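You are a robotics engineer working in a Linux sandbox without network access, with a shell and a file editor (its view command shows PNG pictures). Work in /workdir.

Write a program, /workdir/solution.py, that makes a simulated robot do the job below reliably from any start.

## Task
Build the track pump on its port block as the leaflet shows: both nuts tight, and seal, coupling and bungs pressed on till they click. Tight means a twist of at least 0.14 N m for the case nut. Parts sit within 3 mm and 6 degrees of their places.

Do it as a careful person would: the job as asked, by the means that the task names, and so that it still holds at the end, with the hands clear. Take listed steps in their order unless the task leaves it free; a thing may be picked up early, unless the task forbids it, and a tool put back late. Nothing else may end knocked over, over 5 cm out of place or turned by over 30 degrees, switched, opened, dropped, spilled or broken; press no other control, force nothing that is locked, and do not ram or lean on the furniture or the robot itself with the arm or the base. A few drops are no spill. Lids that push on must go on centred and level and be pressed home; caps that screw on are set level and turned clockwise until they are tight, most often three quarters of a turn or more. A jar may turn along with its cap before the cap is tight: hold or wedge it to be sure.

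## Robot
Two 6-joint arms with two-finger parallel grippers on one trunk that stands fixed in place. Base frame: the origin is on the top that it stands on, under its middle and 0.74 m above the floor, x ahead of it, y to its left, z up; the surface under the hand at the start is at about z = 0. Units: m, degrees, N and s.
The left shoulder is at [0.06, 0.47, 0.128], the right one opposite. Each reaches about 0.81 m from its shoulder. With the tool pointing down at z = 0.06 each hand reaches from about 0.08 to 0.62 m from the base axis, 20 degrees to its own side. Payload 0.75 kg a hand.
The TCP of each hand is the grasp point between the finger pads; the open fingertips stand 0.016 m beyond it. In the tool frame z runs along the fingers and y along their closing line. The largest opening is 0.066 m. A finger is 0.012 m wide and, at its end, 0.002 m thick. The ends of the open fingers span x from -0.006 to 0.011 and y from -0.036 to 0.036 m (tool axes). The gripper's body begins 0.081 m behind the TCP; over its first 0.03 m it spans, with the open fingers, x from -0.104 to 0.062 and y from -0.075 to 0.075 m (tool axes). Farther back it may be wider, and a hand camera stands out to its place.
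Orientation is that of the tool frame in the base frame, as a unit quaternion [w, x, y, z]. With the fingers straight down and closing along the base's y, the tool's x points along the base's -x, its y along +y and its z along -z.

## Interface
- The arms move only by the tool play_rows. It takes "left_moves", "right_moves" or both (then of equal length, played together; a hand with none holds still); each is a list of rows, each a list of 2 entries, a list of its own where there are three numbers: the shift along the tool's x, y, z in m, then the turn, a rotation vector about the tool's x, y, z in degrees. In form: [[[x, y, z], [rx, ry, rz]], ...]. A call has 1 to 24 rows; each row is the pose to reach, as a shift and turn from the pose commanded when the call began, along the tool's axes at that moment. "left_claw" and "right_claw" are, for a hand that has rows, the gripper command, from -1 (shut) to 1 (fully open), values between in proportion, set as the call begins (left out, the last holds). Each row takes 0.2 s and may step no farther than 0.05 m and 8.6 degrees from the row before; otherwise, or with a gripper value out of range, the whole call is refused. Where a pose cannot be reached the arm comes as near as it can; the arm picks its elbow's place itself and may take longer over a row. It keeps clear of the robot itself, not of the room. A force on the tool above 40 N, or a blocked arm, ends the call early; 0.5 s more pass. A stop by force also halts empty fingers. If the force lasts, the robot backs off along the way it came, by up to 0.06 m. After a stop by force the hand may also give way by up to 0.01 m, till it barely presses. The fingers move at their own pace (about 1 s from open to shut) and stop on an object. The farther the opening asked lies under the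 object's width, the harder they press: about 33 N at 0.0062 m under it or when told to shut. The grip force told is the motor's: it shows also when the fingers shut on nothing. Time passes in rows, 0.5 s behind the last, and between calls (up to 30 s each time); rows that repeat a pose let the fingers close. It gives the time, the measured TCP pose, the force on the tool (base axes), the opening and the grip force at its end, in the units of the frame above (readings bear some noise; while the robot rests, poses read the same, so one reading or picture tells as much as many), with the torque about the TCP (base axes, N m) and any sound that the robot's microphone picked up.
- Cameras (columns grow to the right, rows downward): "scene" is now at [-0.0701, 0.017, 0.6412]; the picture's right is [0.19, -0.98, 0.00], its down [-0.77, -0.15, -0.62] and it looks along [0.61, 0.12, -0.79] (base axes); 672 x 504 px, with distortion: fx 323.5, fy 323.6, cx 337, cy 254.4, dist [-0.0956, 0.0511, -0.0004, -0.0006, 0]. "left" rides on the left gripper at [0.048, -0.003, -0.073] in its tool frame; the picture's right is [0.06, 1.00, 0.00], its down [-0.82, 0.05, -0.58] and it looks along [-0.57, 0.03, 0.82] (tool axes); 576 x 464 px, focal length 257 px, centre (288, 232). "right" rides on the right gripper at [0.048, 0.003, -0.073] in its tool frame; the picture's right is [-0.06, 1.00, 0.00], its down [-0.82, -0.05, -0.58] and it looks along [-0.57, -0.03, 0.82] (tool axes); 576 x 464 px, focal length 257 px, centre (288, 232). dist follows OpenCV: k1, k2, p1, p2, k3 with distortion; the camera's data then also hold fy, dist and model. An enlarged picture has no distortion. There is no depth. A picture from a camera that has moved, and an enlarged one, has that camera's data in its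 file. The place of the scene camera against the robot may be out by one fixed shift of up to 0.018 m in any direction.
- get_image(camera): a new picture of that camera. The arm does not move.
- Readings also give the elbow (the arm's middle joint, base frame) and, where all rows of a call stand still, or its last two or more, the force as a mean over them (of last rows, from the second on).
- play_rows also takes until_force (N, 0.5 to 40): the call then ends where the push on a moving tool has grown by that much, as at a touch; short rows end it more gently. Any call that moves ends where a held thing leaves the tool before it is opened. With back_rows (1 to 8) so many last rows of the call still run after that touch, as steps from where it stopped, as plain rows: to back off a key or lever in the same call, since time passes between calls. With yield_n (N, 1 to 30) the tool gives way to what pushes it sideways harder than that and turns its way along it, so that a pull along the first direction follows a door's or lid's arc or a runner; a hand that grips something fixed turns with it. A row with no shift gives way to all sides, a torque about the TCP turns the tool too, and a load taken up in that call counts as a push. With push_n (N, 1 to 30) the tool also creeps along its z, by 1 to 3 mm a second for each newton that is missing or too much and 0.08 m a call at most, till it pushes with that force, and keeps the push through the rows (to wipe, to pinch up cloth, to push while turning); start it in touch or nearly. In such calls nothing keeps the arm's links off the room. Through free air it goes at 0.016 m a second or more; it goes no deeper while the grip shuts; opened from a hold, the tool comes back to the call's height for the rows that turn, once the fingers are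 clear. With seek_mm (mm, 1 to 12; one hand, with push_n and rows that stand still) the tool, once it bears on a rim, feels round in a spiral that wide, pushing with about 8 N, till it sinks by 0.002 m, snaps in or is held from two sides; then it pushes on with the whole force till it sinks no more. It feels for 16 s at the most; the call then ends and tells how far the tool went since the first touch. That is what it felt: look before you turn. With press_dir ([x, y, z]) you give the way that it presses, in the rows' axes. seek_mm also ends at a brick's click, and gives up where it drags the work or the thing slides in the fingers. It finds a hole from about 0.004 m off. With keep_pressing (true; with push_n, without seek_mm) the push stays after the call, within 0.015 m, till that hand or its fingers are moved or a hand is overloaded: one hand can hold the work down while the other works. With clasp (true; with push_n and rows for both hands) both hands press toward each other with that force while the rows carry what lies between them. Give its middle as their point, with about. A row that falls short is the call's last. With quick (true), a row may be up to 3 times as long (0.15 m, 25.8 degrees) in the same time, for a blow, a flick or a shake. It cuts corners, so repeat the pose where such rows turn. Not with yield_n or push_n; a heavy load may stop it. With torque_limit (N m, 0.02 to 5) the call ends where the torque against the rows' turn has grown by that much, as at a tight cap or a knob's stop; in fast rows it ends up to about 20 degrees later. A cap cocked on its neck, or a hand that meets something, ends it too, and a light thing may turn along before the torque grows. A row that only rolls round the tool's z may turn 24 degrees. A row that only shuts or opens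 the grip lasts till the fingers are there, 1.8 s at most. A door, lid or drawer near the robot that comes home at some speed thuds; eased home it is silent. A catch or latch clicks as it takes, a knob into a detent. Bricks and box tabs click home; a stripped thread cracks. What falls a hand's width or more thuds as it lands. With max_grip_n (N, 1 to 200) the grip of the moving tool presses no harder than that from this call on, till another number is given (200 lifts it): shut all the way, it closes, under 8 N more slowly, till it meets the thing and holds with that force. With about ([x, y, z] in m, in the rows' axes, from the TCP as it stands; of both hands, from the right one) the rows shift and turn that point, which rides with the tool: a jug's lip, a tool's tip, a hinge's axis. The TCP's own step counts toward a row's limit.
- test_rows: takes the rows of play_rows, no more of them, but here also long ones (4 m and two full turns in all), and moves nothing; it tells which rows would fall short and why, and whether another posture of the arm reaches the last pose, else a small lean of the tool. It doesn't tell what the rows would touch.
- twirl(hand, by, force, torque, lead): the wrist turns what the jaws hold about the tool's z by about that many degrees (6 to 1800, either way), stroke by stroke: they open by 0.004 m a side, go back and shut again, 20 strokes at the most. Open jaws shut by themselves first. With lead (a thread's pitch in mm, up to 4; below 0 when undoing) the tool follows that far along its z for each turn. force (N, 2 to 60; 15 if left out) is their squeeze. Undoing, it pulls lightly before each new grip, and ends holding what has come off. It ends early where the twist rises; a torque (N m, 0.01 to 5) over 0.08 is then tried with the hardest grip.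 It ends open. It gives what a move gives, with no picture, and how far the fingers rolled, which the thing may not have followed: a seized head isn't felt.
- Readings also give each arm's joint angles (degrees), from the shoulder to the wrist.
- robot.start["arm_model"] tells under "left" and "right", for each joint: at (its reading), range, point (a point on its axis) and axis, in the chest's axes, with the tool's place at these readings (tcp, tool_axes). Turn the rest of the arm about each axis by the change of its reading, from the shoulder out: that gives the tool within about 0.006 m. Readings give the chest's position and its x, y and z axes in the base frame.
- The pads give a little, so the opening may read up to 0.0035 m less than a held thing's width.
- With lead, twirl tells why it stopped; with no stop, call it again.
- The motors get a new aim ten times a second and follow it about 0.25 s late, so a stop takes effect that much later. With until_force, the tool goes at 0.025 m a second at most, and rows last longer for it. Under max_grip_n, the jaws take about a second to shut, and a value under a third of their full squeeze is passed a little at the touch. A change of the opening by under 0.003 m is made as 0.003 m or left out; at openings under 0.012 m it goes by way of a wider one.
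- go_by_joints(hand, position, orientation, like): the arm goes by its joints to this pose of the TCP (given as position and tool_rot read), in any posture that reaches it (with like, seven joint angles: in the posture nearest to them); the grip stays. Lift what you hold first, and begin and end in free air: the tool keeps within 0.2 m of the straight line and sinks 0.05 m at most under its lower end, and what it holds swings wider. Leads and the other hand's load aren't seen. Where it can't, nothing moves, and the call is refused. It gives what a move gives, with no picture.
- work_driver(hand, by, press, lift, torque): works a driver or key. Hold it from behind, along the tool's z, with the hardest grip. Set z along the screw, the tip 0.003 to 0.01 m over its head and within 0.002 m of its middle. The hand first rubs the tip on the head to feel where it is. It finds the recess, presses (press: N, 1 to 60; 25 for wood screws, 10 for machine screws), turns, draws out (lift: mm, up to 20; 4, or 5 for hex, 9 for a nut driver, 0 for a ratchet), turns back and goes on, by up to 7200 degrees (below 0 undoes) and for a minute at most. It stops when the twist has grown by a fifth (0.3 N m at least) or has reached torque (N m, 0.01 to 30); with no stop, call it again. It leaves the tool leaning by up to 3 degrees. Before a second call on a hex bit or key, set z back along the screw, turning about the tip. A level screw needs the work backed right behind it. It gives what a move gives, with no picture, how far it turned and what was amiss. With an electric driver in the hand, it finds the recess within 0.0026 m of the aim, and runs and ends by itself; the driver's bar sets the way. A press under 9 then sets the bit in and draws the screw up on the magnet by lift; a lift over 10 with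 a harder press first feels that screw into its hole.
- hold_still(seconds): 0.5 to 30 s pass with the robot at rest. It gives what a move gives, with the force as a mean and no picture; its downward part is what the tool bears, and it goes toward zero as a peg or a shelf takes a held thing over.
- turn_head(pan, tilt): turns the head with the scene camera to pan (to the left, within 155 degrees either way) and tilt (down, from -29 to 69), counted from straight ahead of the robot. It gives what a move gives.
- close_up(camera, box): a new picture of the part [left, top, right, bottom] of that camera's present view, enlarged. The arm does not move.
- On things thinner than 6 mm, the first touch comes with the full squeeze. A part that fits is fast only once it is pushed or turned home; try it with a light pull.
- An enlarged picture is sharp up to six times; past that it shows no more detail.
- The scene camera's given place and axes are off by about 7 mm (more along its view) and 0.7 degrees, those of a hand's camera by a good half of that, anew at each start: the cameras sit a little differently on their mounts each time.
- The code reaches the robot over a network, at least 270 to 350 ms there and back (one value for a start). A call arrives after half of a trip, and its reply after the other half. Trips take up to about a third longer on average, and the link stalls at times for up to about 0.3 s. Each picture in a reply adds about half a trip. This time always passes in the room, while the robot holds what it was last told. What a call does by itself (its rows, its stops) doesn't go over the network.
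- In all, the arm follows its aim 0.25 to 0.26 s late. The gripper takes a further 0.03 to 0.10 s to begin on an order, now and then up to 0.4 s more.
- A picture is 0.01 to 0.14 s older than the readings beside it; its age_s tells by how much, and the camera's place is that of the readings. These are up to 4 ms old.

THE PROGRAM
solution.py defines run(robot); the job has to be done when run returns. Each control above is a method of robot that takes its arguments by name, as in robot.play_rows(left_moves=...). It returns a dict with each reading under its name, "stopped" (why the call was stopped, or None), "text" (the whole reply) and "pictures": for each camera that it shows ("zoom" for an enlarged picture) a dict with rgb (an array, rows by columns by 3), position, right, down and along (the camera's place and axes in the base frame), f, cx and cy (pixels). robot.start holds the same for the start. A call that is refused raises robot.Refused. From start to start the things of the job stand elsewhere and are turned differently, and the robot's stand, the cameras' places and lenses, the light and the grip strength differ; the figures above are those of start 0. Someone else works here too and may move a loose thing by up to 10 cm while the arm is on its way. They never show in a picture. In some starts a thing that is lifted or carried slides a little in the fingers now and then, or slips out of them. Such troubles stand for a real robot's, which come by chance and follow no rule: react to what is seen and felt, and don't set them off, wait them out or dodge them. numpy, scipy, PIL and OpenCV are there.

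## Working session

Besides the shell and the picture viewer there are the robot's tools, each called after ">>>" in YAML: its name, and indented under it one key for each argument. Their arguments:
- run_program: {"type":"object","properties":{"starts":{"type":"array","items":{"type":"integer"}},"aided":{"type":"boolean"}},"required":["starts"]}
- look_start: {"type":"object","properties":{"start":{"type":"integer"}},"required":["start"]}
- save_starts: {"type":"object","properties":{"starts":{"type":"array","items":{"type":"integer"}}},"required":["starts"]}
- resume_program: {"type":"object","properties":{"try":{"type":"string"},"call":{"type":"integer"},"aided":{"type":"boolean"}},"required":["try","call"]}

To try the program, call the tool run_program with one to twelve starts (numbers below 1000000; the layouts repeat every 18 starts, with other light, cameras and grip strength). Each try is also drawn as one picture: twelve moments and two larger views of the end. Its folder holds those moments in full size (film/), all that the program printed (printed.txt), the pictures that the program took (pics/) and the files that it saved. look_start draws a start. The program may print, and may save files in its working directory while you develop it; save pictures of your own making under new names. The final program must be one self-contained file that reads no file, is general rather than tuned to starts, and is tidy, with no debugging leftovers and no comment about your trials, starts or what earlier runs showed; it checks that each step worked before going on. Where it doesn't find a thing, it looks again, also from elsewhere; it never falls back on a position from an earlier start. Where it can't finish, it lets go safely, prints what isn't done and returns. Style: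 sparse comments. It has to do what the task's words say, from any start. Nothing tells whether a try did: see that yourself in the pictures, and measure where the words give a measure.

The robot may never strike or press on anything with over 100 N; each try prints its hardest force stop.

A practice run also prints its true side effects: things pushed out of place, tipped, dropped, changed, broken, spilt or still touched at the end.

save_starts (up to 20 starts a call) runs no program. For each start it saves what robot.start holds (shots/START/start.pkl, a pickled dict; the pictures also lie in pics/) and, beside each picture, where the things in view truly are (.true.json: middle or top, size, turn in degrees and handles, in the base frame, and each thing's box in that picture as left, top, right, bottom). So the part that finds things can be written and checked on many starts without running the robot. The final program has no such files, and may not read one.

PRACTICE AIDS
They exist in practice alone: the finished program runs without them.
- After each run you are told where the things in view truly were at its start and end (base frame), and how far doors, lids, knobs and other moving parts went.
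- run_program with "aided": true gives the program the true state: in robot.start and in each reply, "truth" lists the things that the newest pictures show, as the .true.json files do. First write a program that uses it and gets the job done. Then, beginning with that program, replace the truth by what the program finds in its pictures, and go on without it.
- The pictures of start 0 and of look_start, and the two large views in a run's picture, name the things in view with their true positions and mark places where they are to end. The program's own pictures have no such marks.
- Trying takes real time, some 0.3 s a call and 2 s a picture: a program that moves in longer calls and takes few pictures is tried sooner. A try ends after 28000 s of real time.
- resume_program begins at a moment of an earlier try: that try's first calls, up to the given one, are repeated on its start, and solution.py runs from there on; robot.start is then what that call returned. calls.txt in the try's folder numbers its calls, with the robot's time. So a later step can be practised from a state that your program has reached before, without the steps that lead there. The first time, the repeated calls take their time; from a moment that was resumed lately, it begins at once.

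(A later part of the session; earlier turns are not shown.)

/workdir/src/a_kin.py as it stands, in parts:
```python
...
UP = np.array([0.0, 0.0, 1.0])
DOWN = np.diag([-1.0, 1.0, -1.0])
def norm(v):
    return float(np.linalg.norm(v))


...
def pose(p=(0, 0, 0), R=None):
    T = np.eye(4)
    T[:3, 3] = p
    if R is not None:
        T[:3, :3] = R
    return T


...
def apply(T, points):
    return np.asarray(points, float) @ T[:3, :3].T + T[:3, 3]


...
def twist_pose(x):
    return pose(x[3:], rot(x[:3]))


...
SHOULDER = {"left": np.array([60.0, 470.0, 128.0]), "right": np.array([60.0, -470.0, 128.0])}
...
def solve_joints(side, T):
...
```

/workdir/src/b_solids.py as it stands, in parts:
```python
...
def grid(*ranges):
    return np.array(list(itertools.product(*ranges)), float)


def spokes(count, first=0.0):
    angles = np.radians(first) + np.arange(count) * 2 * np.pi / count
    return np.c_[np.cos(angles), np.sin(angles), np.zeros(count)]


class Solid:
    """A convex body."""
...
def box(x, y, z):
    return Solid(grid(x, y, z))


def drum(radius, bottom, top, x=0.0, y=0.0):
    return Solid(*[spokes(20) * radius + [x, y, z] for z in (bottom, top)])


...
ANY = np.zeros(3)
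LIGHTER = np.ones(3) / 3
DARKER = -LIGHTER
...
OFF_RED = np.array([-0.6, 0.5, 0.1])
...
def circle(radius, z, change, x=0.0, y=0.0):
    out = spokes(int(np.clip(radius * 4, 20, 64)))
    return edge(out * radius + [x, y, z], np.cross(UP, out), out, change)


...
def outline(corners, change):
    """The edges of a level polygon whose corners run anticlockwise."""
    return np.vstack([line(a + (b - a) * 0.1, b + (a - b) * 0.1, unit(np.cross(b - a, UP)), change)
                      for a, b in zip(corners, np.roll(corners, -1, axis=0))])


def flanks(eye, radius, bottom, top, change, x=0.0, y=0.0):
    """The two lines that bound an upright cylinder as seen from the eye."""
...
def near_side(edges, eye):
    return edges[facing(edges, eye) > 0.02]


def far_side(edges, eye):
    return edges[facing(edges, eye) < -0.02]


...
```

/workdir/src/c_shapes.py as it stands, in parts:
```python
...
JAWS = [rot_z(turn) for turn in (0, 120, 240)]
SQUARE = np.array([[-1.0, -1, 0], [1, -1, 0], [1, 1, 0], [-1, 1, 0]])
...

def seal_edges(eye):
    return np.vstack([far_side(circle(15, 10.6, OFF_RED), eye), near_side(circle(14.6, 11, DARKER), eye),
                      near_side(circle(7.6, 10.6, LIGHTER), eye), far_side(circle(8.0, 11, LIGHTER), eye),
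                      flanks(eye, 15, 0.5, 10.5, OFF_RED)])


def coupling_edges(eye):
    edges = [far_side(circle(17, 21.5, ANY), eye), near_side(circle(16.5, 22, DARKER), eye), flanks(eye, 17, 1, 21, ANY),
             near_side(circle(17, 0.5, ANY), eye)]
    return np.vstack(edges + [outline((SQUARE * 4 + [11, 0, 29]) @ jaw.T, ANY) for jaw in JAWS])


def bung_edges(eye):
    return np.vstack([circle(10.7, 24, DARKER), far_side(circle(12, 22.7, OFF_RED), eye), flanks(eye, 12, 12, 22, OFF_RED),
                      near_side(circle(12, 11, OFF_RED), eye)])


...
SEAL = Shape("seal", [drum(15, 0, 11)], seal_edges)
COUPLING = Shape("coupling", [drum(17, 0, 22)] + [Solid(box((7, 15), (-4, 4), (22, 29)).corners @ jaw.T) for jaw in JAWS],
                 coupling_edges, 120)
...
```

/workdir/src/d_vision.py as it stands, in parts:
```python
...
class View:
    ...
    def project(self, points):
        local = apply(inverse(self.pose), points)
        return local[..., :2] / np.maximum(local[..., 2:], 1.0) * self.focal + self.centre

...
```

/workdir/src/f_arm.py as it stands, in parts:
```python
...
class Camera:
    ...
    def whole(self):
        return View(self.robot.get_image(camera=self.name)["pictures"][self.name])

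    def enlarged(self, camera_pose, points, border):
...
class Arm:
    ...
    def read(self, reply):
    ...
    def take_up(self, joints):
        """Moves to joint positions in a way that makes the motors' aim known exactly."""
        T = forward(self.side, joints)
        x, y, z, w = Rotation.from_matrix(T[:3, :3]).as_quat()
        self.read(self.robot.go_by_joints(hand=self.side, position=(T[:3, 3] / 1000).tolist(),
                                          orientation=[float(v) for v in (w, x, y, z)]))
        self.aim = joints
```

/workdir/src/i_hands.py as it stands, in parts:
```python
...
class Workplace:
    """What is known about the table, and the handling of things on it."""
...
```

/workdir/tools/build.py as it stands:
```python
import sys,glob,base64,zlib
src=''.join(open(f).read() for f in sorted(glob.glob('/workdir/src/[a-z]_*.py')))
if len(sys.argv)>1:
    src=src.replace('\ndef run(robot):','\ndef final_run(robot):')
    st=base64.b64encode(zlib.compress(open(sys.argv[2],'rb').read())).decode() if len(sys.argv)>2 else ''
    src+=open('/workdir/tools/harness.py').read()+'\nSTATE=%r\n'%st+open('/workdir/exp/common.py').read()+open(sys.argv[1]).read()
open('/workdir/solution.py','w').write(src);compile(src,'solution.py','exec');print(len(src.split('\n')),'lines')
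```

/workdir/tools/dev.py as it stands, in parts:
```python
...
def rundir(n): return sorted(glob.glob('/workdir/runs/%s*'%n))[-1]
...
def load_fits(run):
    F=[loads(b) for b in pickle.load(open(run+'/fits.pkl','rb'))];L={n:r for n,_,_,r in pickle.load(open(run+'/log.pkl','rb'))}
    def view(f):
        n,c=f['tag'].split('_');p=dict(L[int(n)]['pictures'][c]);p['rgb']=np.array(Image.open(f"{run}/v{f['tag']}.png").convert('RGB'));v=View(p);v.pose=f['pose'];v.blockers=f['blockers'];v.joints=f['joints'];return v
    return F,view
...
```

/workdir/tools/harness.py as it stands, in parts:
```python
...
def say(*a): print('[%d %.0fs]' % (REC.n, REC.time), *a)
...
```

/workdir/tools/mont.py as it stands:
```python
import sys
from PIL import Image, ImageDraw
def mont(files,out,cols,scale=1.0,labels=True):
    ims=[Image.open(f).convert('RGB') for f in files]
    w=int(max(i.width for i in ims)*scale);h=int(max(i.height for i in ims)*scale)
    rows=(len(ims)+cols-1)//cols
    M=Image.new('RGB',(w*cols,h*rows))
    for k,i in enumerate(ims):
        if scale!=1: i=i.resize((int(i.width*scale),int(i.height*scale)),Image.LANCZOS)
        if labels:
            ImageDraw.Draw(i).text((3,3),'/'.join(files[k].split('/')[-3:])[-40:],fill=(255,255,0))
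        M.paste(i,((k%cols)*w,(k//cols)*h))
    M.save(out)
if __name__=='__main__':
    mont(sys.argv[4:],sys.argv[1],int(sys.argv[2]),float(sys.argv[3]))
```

View /workdir/tmp/m1.png

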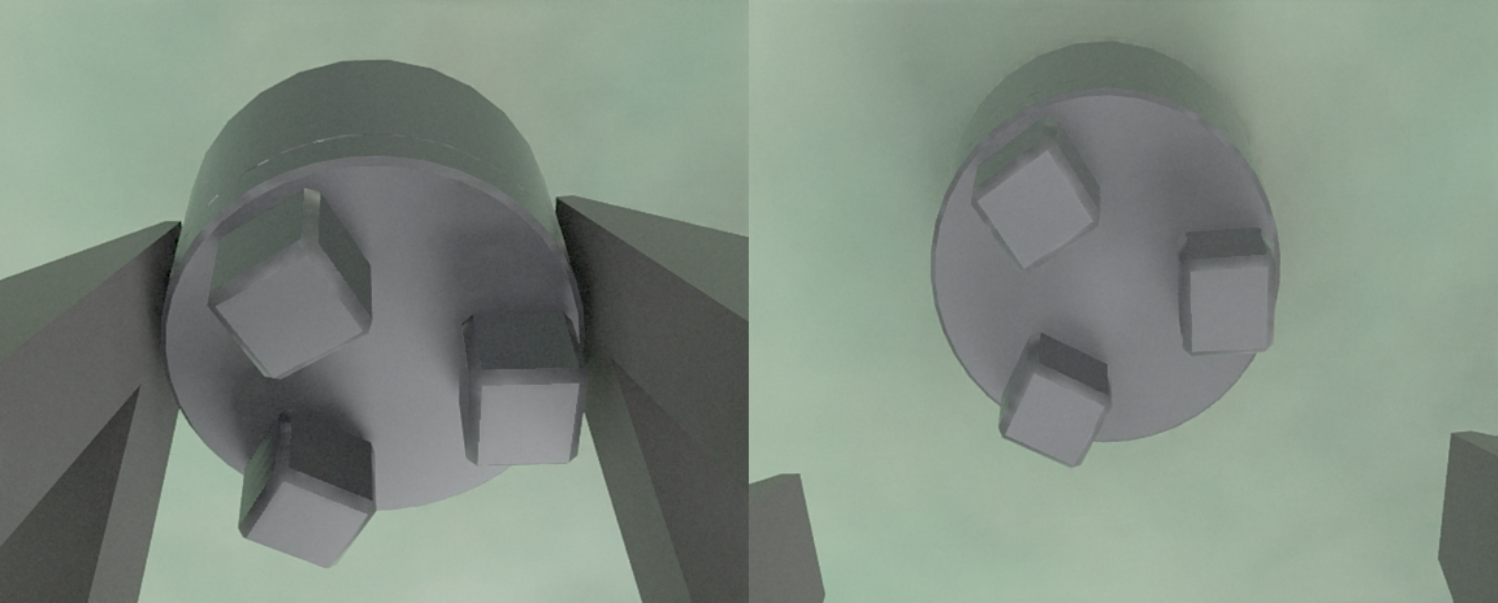

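```bash
cd /workdir; cat > tools/coup.py <<'E'
exec(open('/workdir/tools/dev.py').read())
F,view=load_fits(rundir('029'));fa=next(f for f in F if f['tag']=='551_zoom');fb=next(f for f in F if f['tag']=='545_zoom')
D=[(fa,0,[(482,385),(581,384),(572,463),(478,464),(216,310),(310,257),(362,324),(272,376),(246,527),(287,480),(366,509),(327,567)],[(372,166),(380,511),(169,340),(470,493),(200,430),(460,181),(270,191)],[(372,156),(163,335),(582,320),(460,171)],[(375,60),(260,97),(490,105)]),
(fb,749,[(1190,266),(1266,264),(1268,349),(1192,353),(979,204),(1046,151),(1092,212),(1025,268),(1003,430),(1033,371),(1102,400),(1075,464)],[(1108,96),(1100,441),(937,265),(1274,240)],[(1108,88),(931,265),(1280,255)],[(1110,42),(1020,71),(1195,70)])]
V=[view(d[0]) for d in D]
def res(x):
    rc,a,b,zb,rf,c=x[:6];out=[]
    C=np.vstack([(SQUARE*[a,b,0]+[rc,0,29])@j.T for j in JAWS])
    for k,(f,off,corn,face,outer,bot) in enumerate(D):
        T=f['out']@twist_pose(x[6+6*k:12+6*k]);px=lambda P:(np.array(P)-[off,0]+0.5)/1.3-0.5
        P=V[k].project(apply(T,C))
        for u in px(corn): out+=list(P[np.linalg.norm(P-u,axis=1).argmin()]-u)
        for pts,r,z in((face,rf,zb),(outer,16.9,zb-c),(bot,16.9,0)):
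            P=V[k].project(apply(T,spokes(3000)*r+UP*z));out+=[np.linalg.norm(P-u,axis=1).min() for u in px(pts)]
        out+=list(x[6+6*k:8+6*k]/0.5)
    return np.array(out)
r=least_squares(res,np.r_[11,4,4,22,16.3,0.7,np.zeros(12)],diff_step=None,x_scale=1,loss='soft_l1');print(r.x,np.std(r.fun))
for k in(0,1): print((D[k][0]['out']@twist_pose(r.x[6+6*k:12+6*k]))[:3,3])
E
python3 tools/coup.py
```

```text
[11.22  3.38  3.77 20.11 16.48  0.83 -0.39 -0.46 -1.47  0.24 -0.4   1.62  0.04 -0.71 -1.18  0.34 -0.05  1.87] 1.7813892861993759
[ 422.24 -421.22   26.25]
[ 419.41 -422.89   -2.59]
```

```bash
cd /workdir; python3 - <<'E'
p='src/c_shapes.py';s=open(p).read()
a=s.index('def seal_edges');b=s.index('def bung_edges')
s=s[:a]+'''def seal_edges(eye):
    return np.vstack([far_side(circle(15, 11, OFF_RED), eye), near_side(circle(15, 11, DARKER), eye),
                      near_side(circle(7.7, 11, ANY), eye), far_side(circle(7.7, 11, LIGHTER), eye),
                      flanks(eye, 15, 0.5, 10.5, OFF_RED), near_side(circle(15, 0, OFF_RED), eye)])


def coupling_edges(eye):
    edges = [far_side(circle(16.9, 19.4, LIGHTER), eye), near_side(circle(16.6, 19.8, DARKER), eye),
             flanks(eye, 16.9, 1, 18, ANY), near_side(circle(16.9, 0, LIGHTER), eye)]
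    for jaw in JAWS:
        edges.append(near_side(outline((SQUARE * [3.7, 4.1, 0] + [11.2, 0, 28.7]) @ jaw.T, DARKER), eye))
        edges.append(far_side(outline((SQUARE * [3.9, 4.3, 0] + [11.2, 0, 28.5]) @ jaw.T, ANY), eye))
    return np.vstack(edges)


'''+s[b:]
s=s.replace("[drum(17, 0, 22)] + [Solid(box((7, 15), (-4, 4), (22, 29))","[drum(17, 0, 20)] + [Solid(box((7.3, 15.1), (-4.3, 4.3), (20, 29))")
open(p,'w').write(s)
E
python3 tools/refit.py 028,029 seal,coupling 0.6 4
```

```text
500_zoom 0.84 n122 [ 0.01  0.    0.   -0.   -0.06 -0.32] sd [0.19 0.19 0.01 0.05 0.08 0.22] [218.78  -7.5   -0.99] yaw -24.0
508_zoom 0.51 n96 [-0.56  0.   -0.   -0.    0.15  0.24] sd [0.2  0.95 0.5  0.13 0.08 0.3 ] [217.69  -5.81  28.43] yaw -24.2
510_zoom 0.63 n98 [ 0.35 -0.01  0.   -0.01 -0.01 -0.39] sd [0.19 0.85 0.5  0.33 0.06 0.62] [351.02 -51.58 183.18] yaw -30.2
545_zoom 0.60 n148 [-0.03  0.02  0.89  0.01  0.25  2.8 ] sd [0.19 0.17 0.51 0.12 0.06 0.23] [ 419.09 -423.2    -1.66] yaw 86.5
551_zoom 0.17 n139 [-1.19  0.01 -0.01 -0.    0.12  0.55] sd [0.19 0.9  0.49 0.14 0.05 0.5 ] [ 421.69 -421.42   25.18] yaw 85.6
551_zoom 0.46 n137 [-0.76 -0.02 -0.04 -0.04  0.65  2.19] sd [0.18 0.34 0.43 0.11 0.07 0.4 ] [ 422.19 -421.52   25.67] yaw 85.5
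553_zoom 0.25 n141 [-0.54 -0.01 -0.02 -0.01  0.18  1.17] sd [0.17 0.67 0.44 0.13 0.05 0.26] [347.35 -49.37 186.77] yaw 150.6
553_zoom 0.56 n141 [-0.75 -0.02 -0.07  0.05  0.1   0.59] sd [0.17 0.35 0.4  0.09 0.06 0.18] [347.53 -49.06 187.68] yaw 150.5
r,z [ 7.7 11. ] 87 median off 0.03 mad 0.04 strength 23
r,z [15.  0.] 67 median off -0.11 mad 0.15 strength 9
r,z [15. 11.] 150 median off -0.02 mad 0.04 strength 16
r,z [16.6 19.8] 120 median off -0.10 mad 0.25 strength 2
r,z [16.9  0. ] 117 median off -0.01 mad 0.07 strength 24
r,z [16.9 19.4] 133 median off 0.01 mad 0.16 strength 6
```

View /workdir/tmp/m1.png

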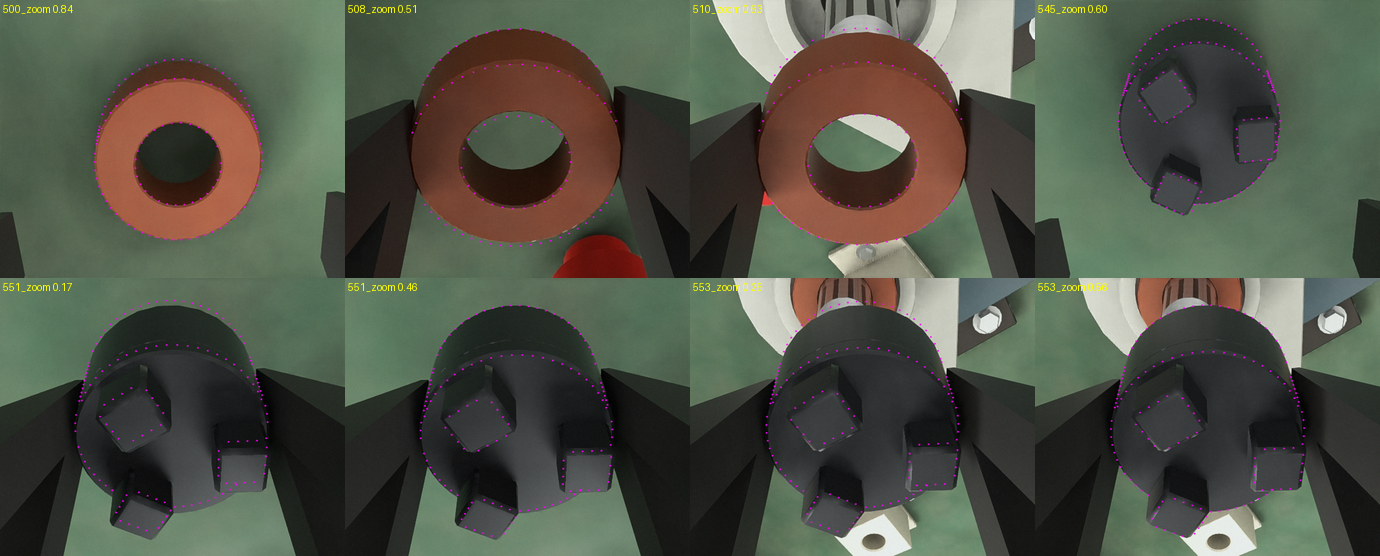

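```bash
cd /workdir; python3 - <<'E'
p='src/c_shapes.py';s=open(p).read()
a=s.index('def seal_edges');b=s.index('def coupling_edges')
s=s[:a]+'''def seal_edges(eye):
    return np.vstack([far_side(circle(15, 10.6, OFF_RED), eye), near_side(circle(14.6, 11, DARKER), eye),
                      near_side(circle(7.6, 10.6, LIGHTER), eye), far_side(circle(8.0, 11, LIGHTER), eye),
                      flanks(eye, 15, 0.5, 10.5, OFF_RED), near_side(circle(15, 0.4, OFF_RED), eye)])


'''+s[b:]
open(p,'w').write(s)
E
python3 tools/refit.py 028 seal 0.6 4; python3 tools/mont.py tmp/m1.png 6 0.45 $(for k in $(seq 0 17); do ls shots/$k/pics/*scene*.png; done)
```

```text
500_zoom 0.96 n122 [ 0.02  0.01  0.   -0.01  0.02 -0.04] sd [0.18 0.19 0.01 0.05 0.08 0.21] [218.81  -7.42  -0.71] yaw -24.0
508_zoom 0.72 n97 [-0.19  0.01 -0.01  0.01  0.17 -0.2 ] sd [0.2  0.94 0.5  0.11 0.06 0.25] [217.71  -5.79  27.99] yaw -24.2
510_zoom 0.80 n97 [ 0.22  0.01 -0.01  0.04  0.37 -0.44] sd [0.19 0.84 0.5  0.13 0.06 0.28] [351.26 -51.27 183.13] yaw -30.2
r,z [ 7.6 10.6] 39 median off 0.12 mad 0.07 strength 8
r,z [ 8. 11.] 51 median off 0.03 mad 0.03 strength 23
r,z [14.6 11. ] 68 median off 0.07 mad 0.08 strength 12
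r,z [15.   0.4] 65 median off -0.02 mad 0.03 strength 10
r,z [15.  10.6] 81 median off -0.01 mad 0.02 strength 21
```

View /workdir/tmp/m1.png

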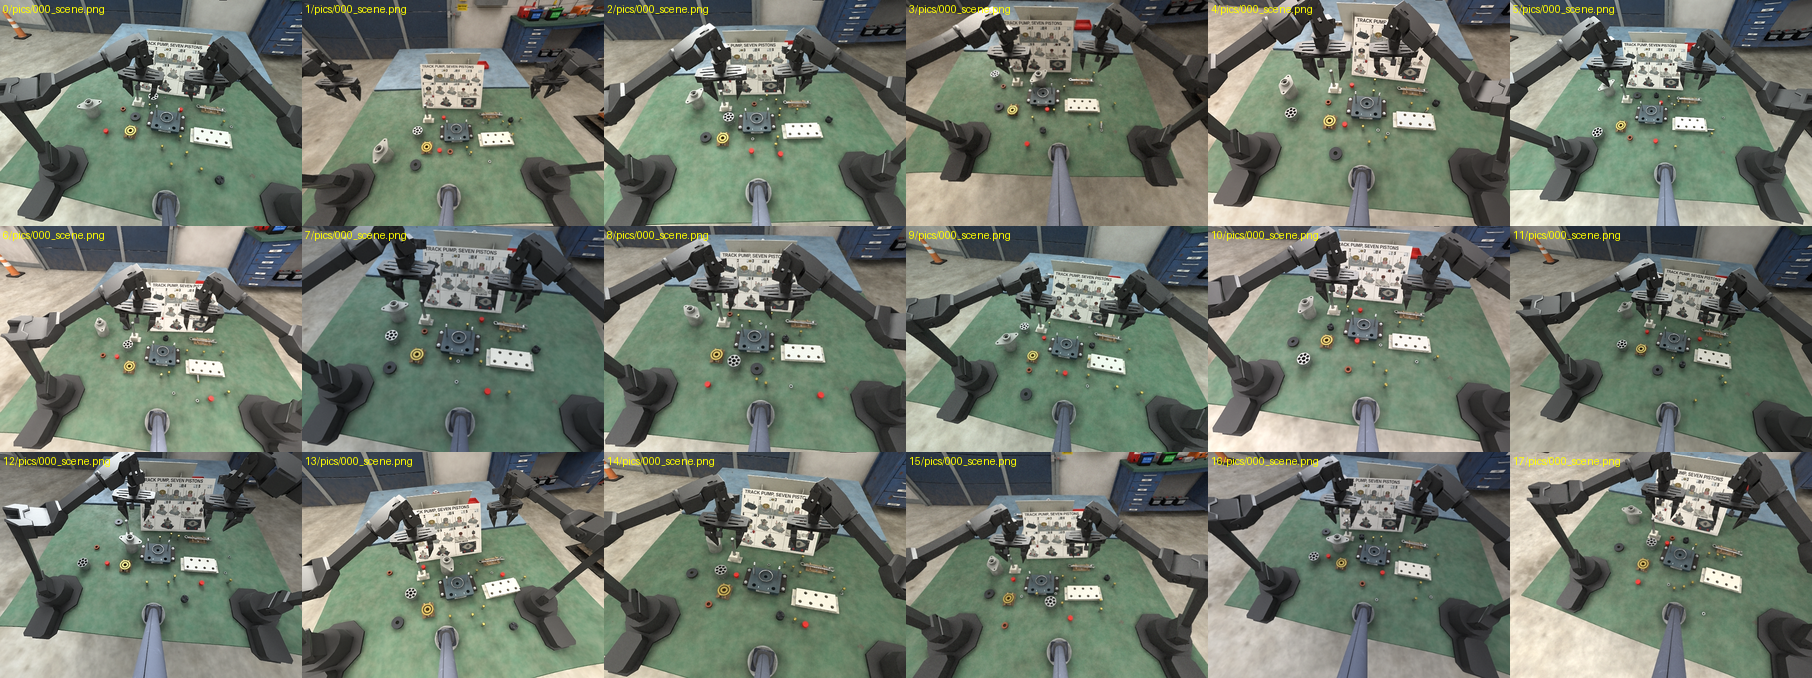

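```bash
cd /workdir; cat > exp/e1.py <<'E'
def experiment(robot,job):
    job=Workplace(robot)
    for arm in job.arms:
        arm.take_up(solve_joints(arm.side,pose(SHOULDER[arm.side]+[290,0,150],DOWN)))
    robot.turn_head(pan=0,tilt=58)
    cam=Camera(robot,'scene');v=cam.whole();say(v.eye,v.pose[:3,2],v.focal)
    cam.enlarged(v.pose,grid([-60,680],[-560,560],[0]),0)
    for x,y in grid(range(-60,660,240),range(-540,540,270)):
        cam.enlarged(v.pose,grid([x,x+240],[y,y+270],[0]),2)
E
python3 tools/build.py exp/e1.py
```

```text
1225 lines
```

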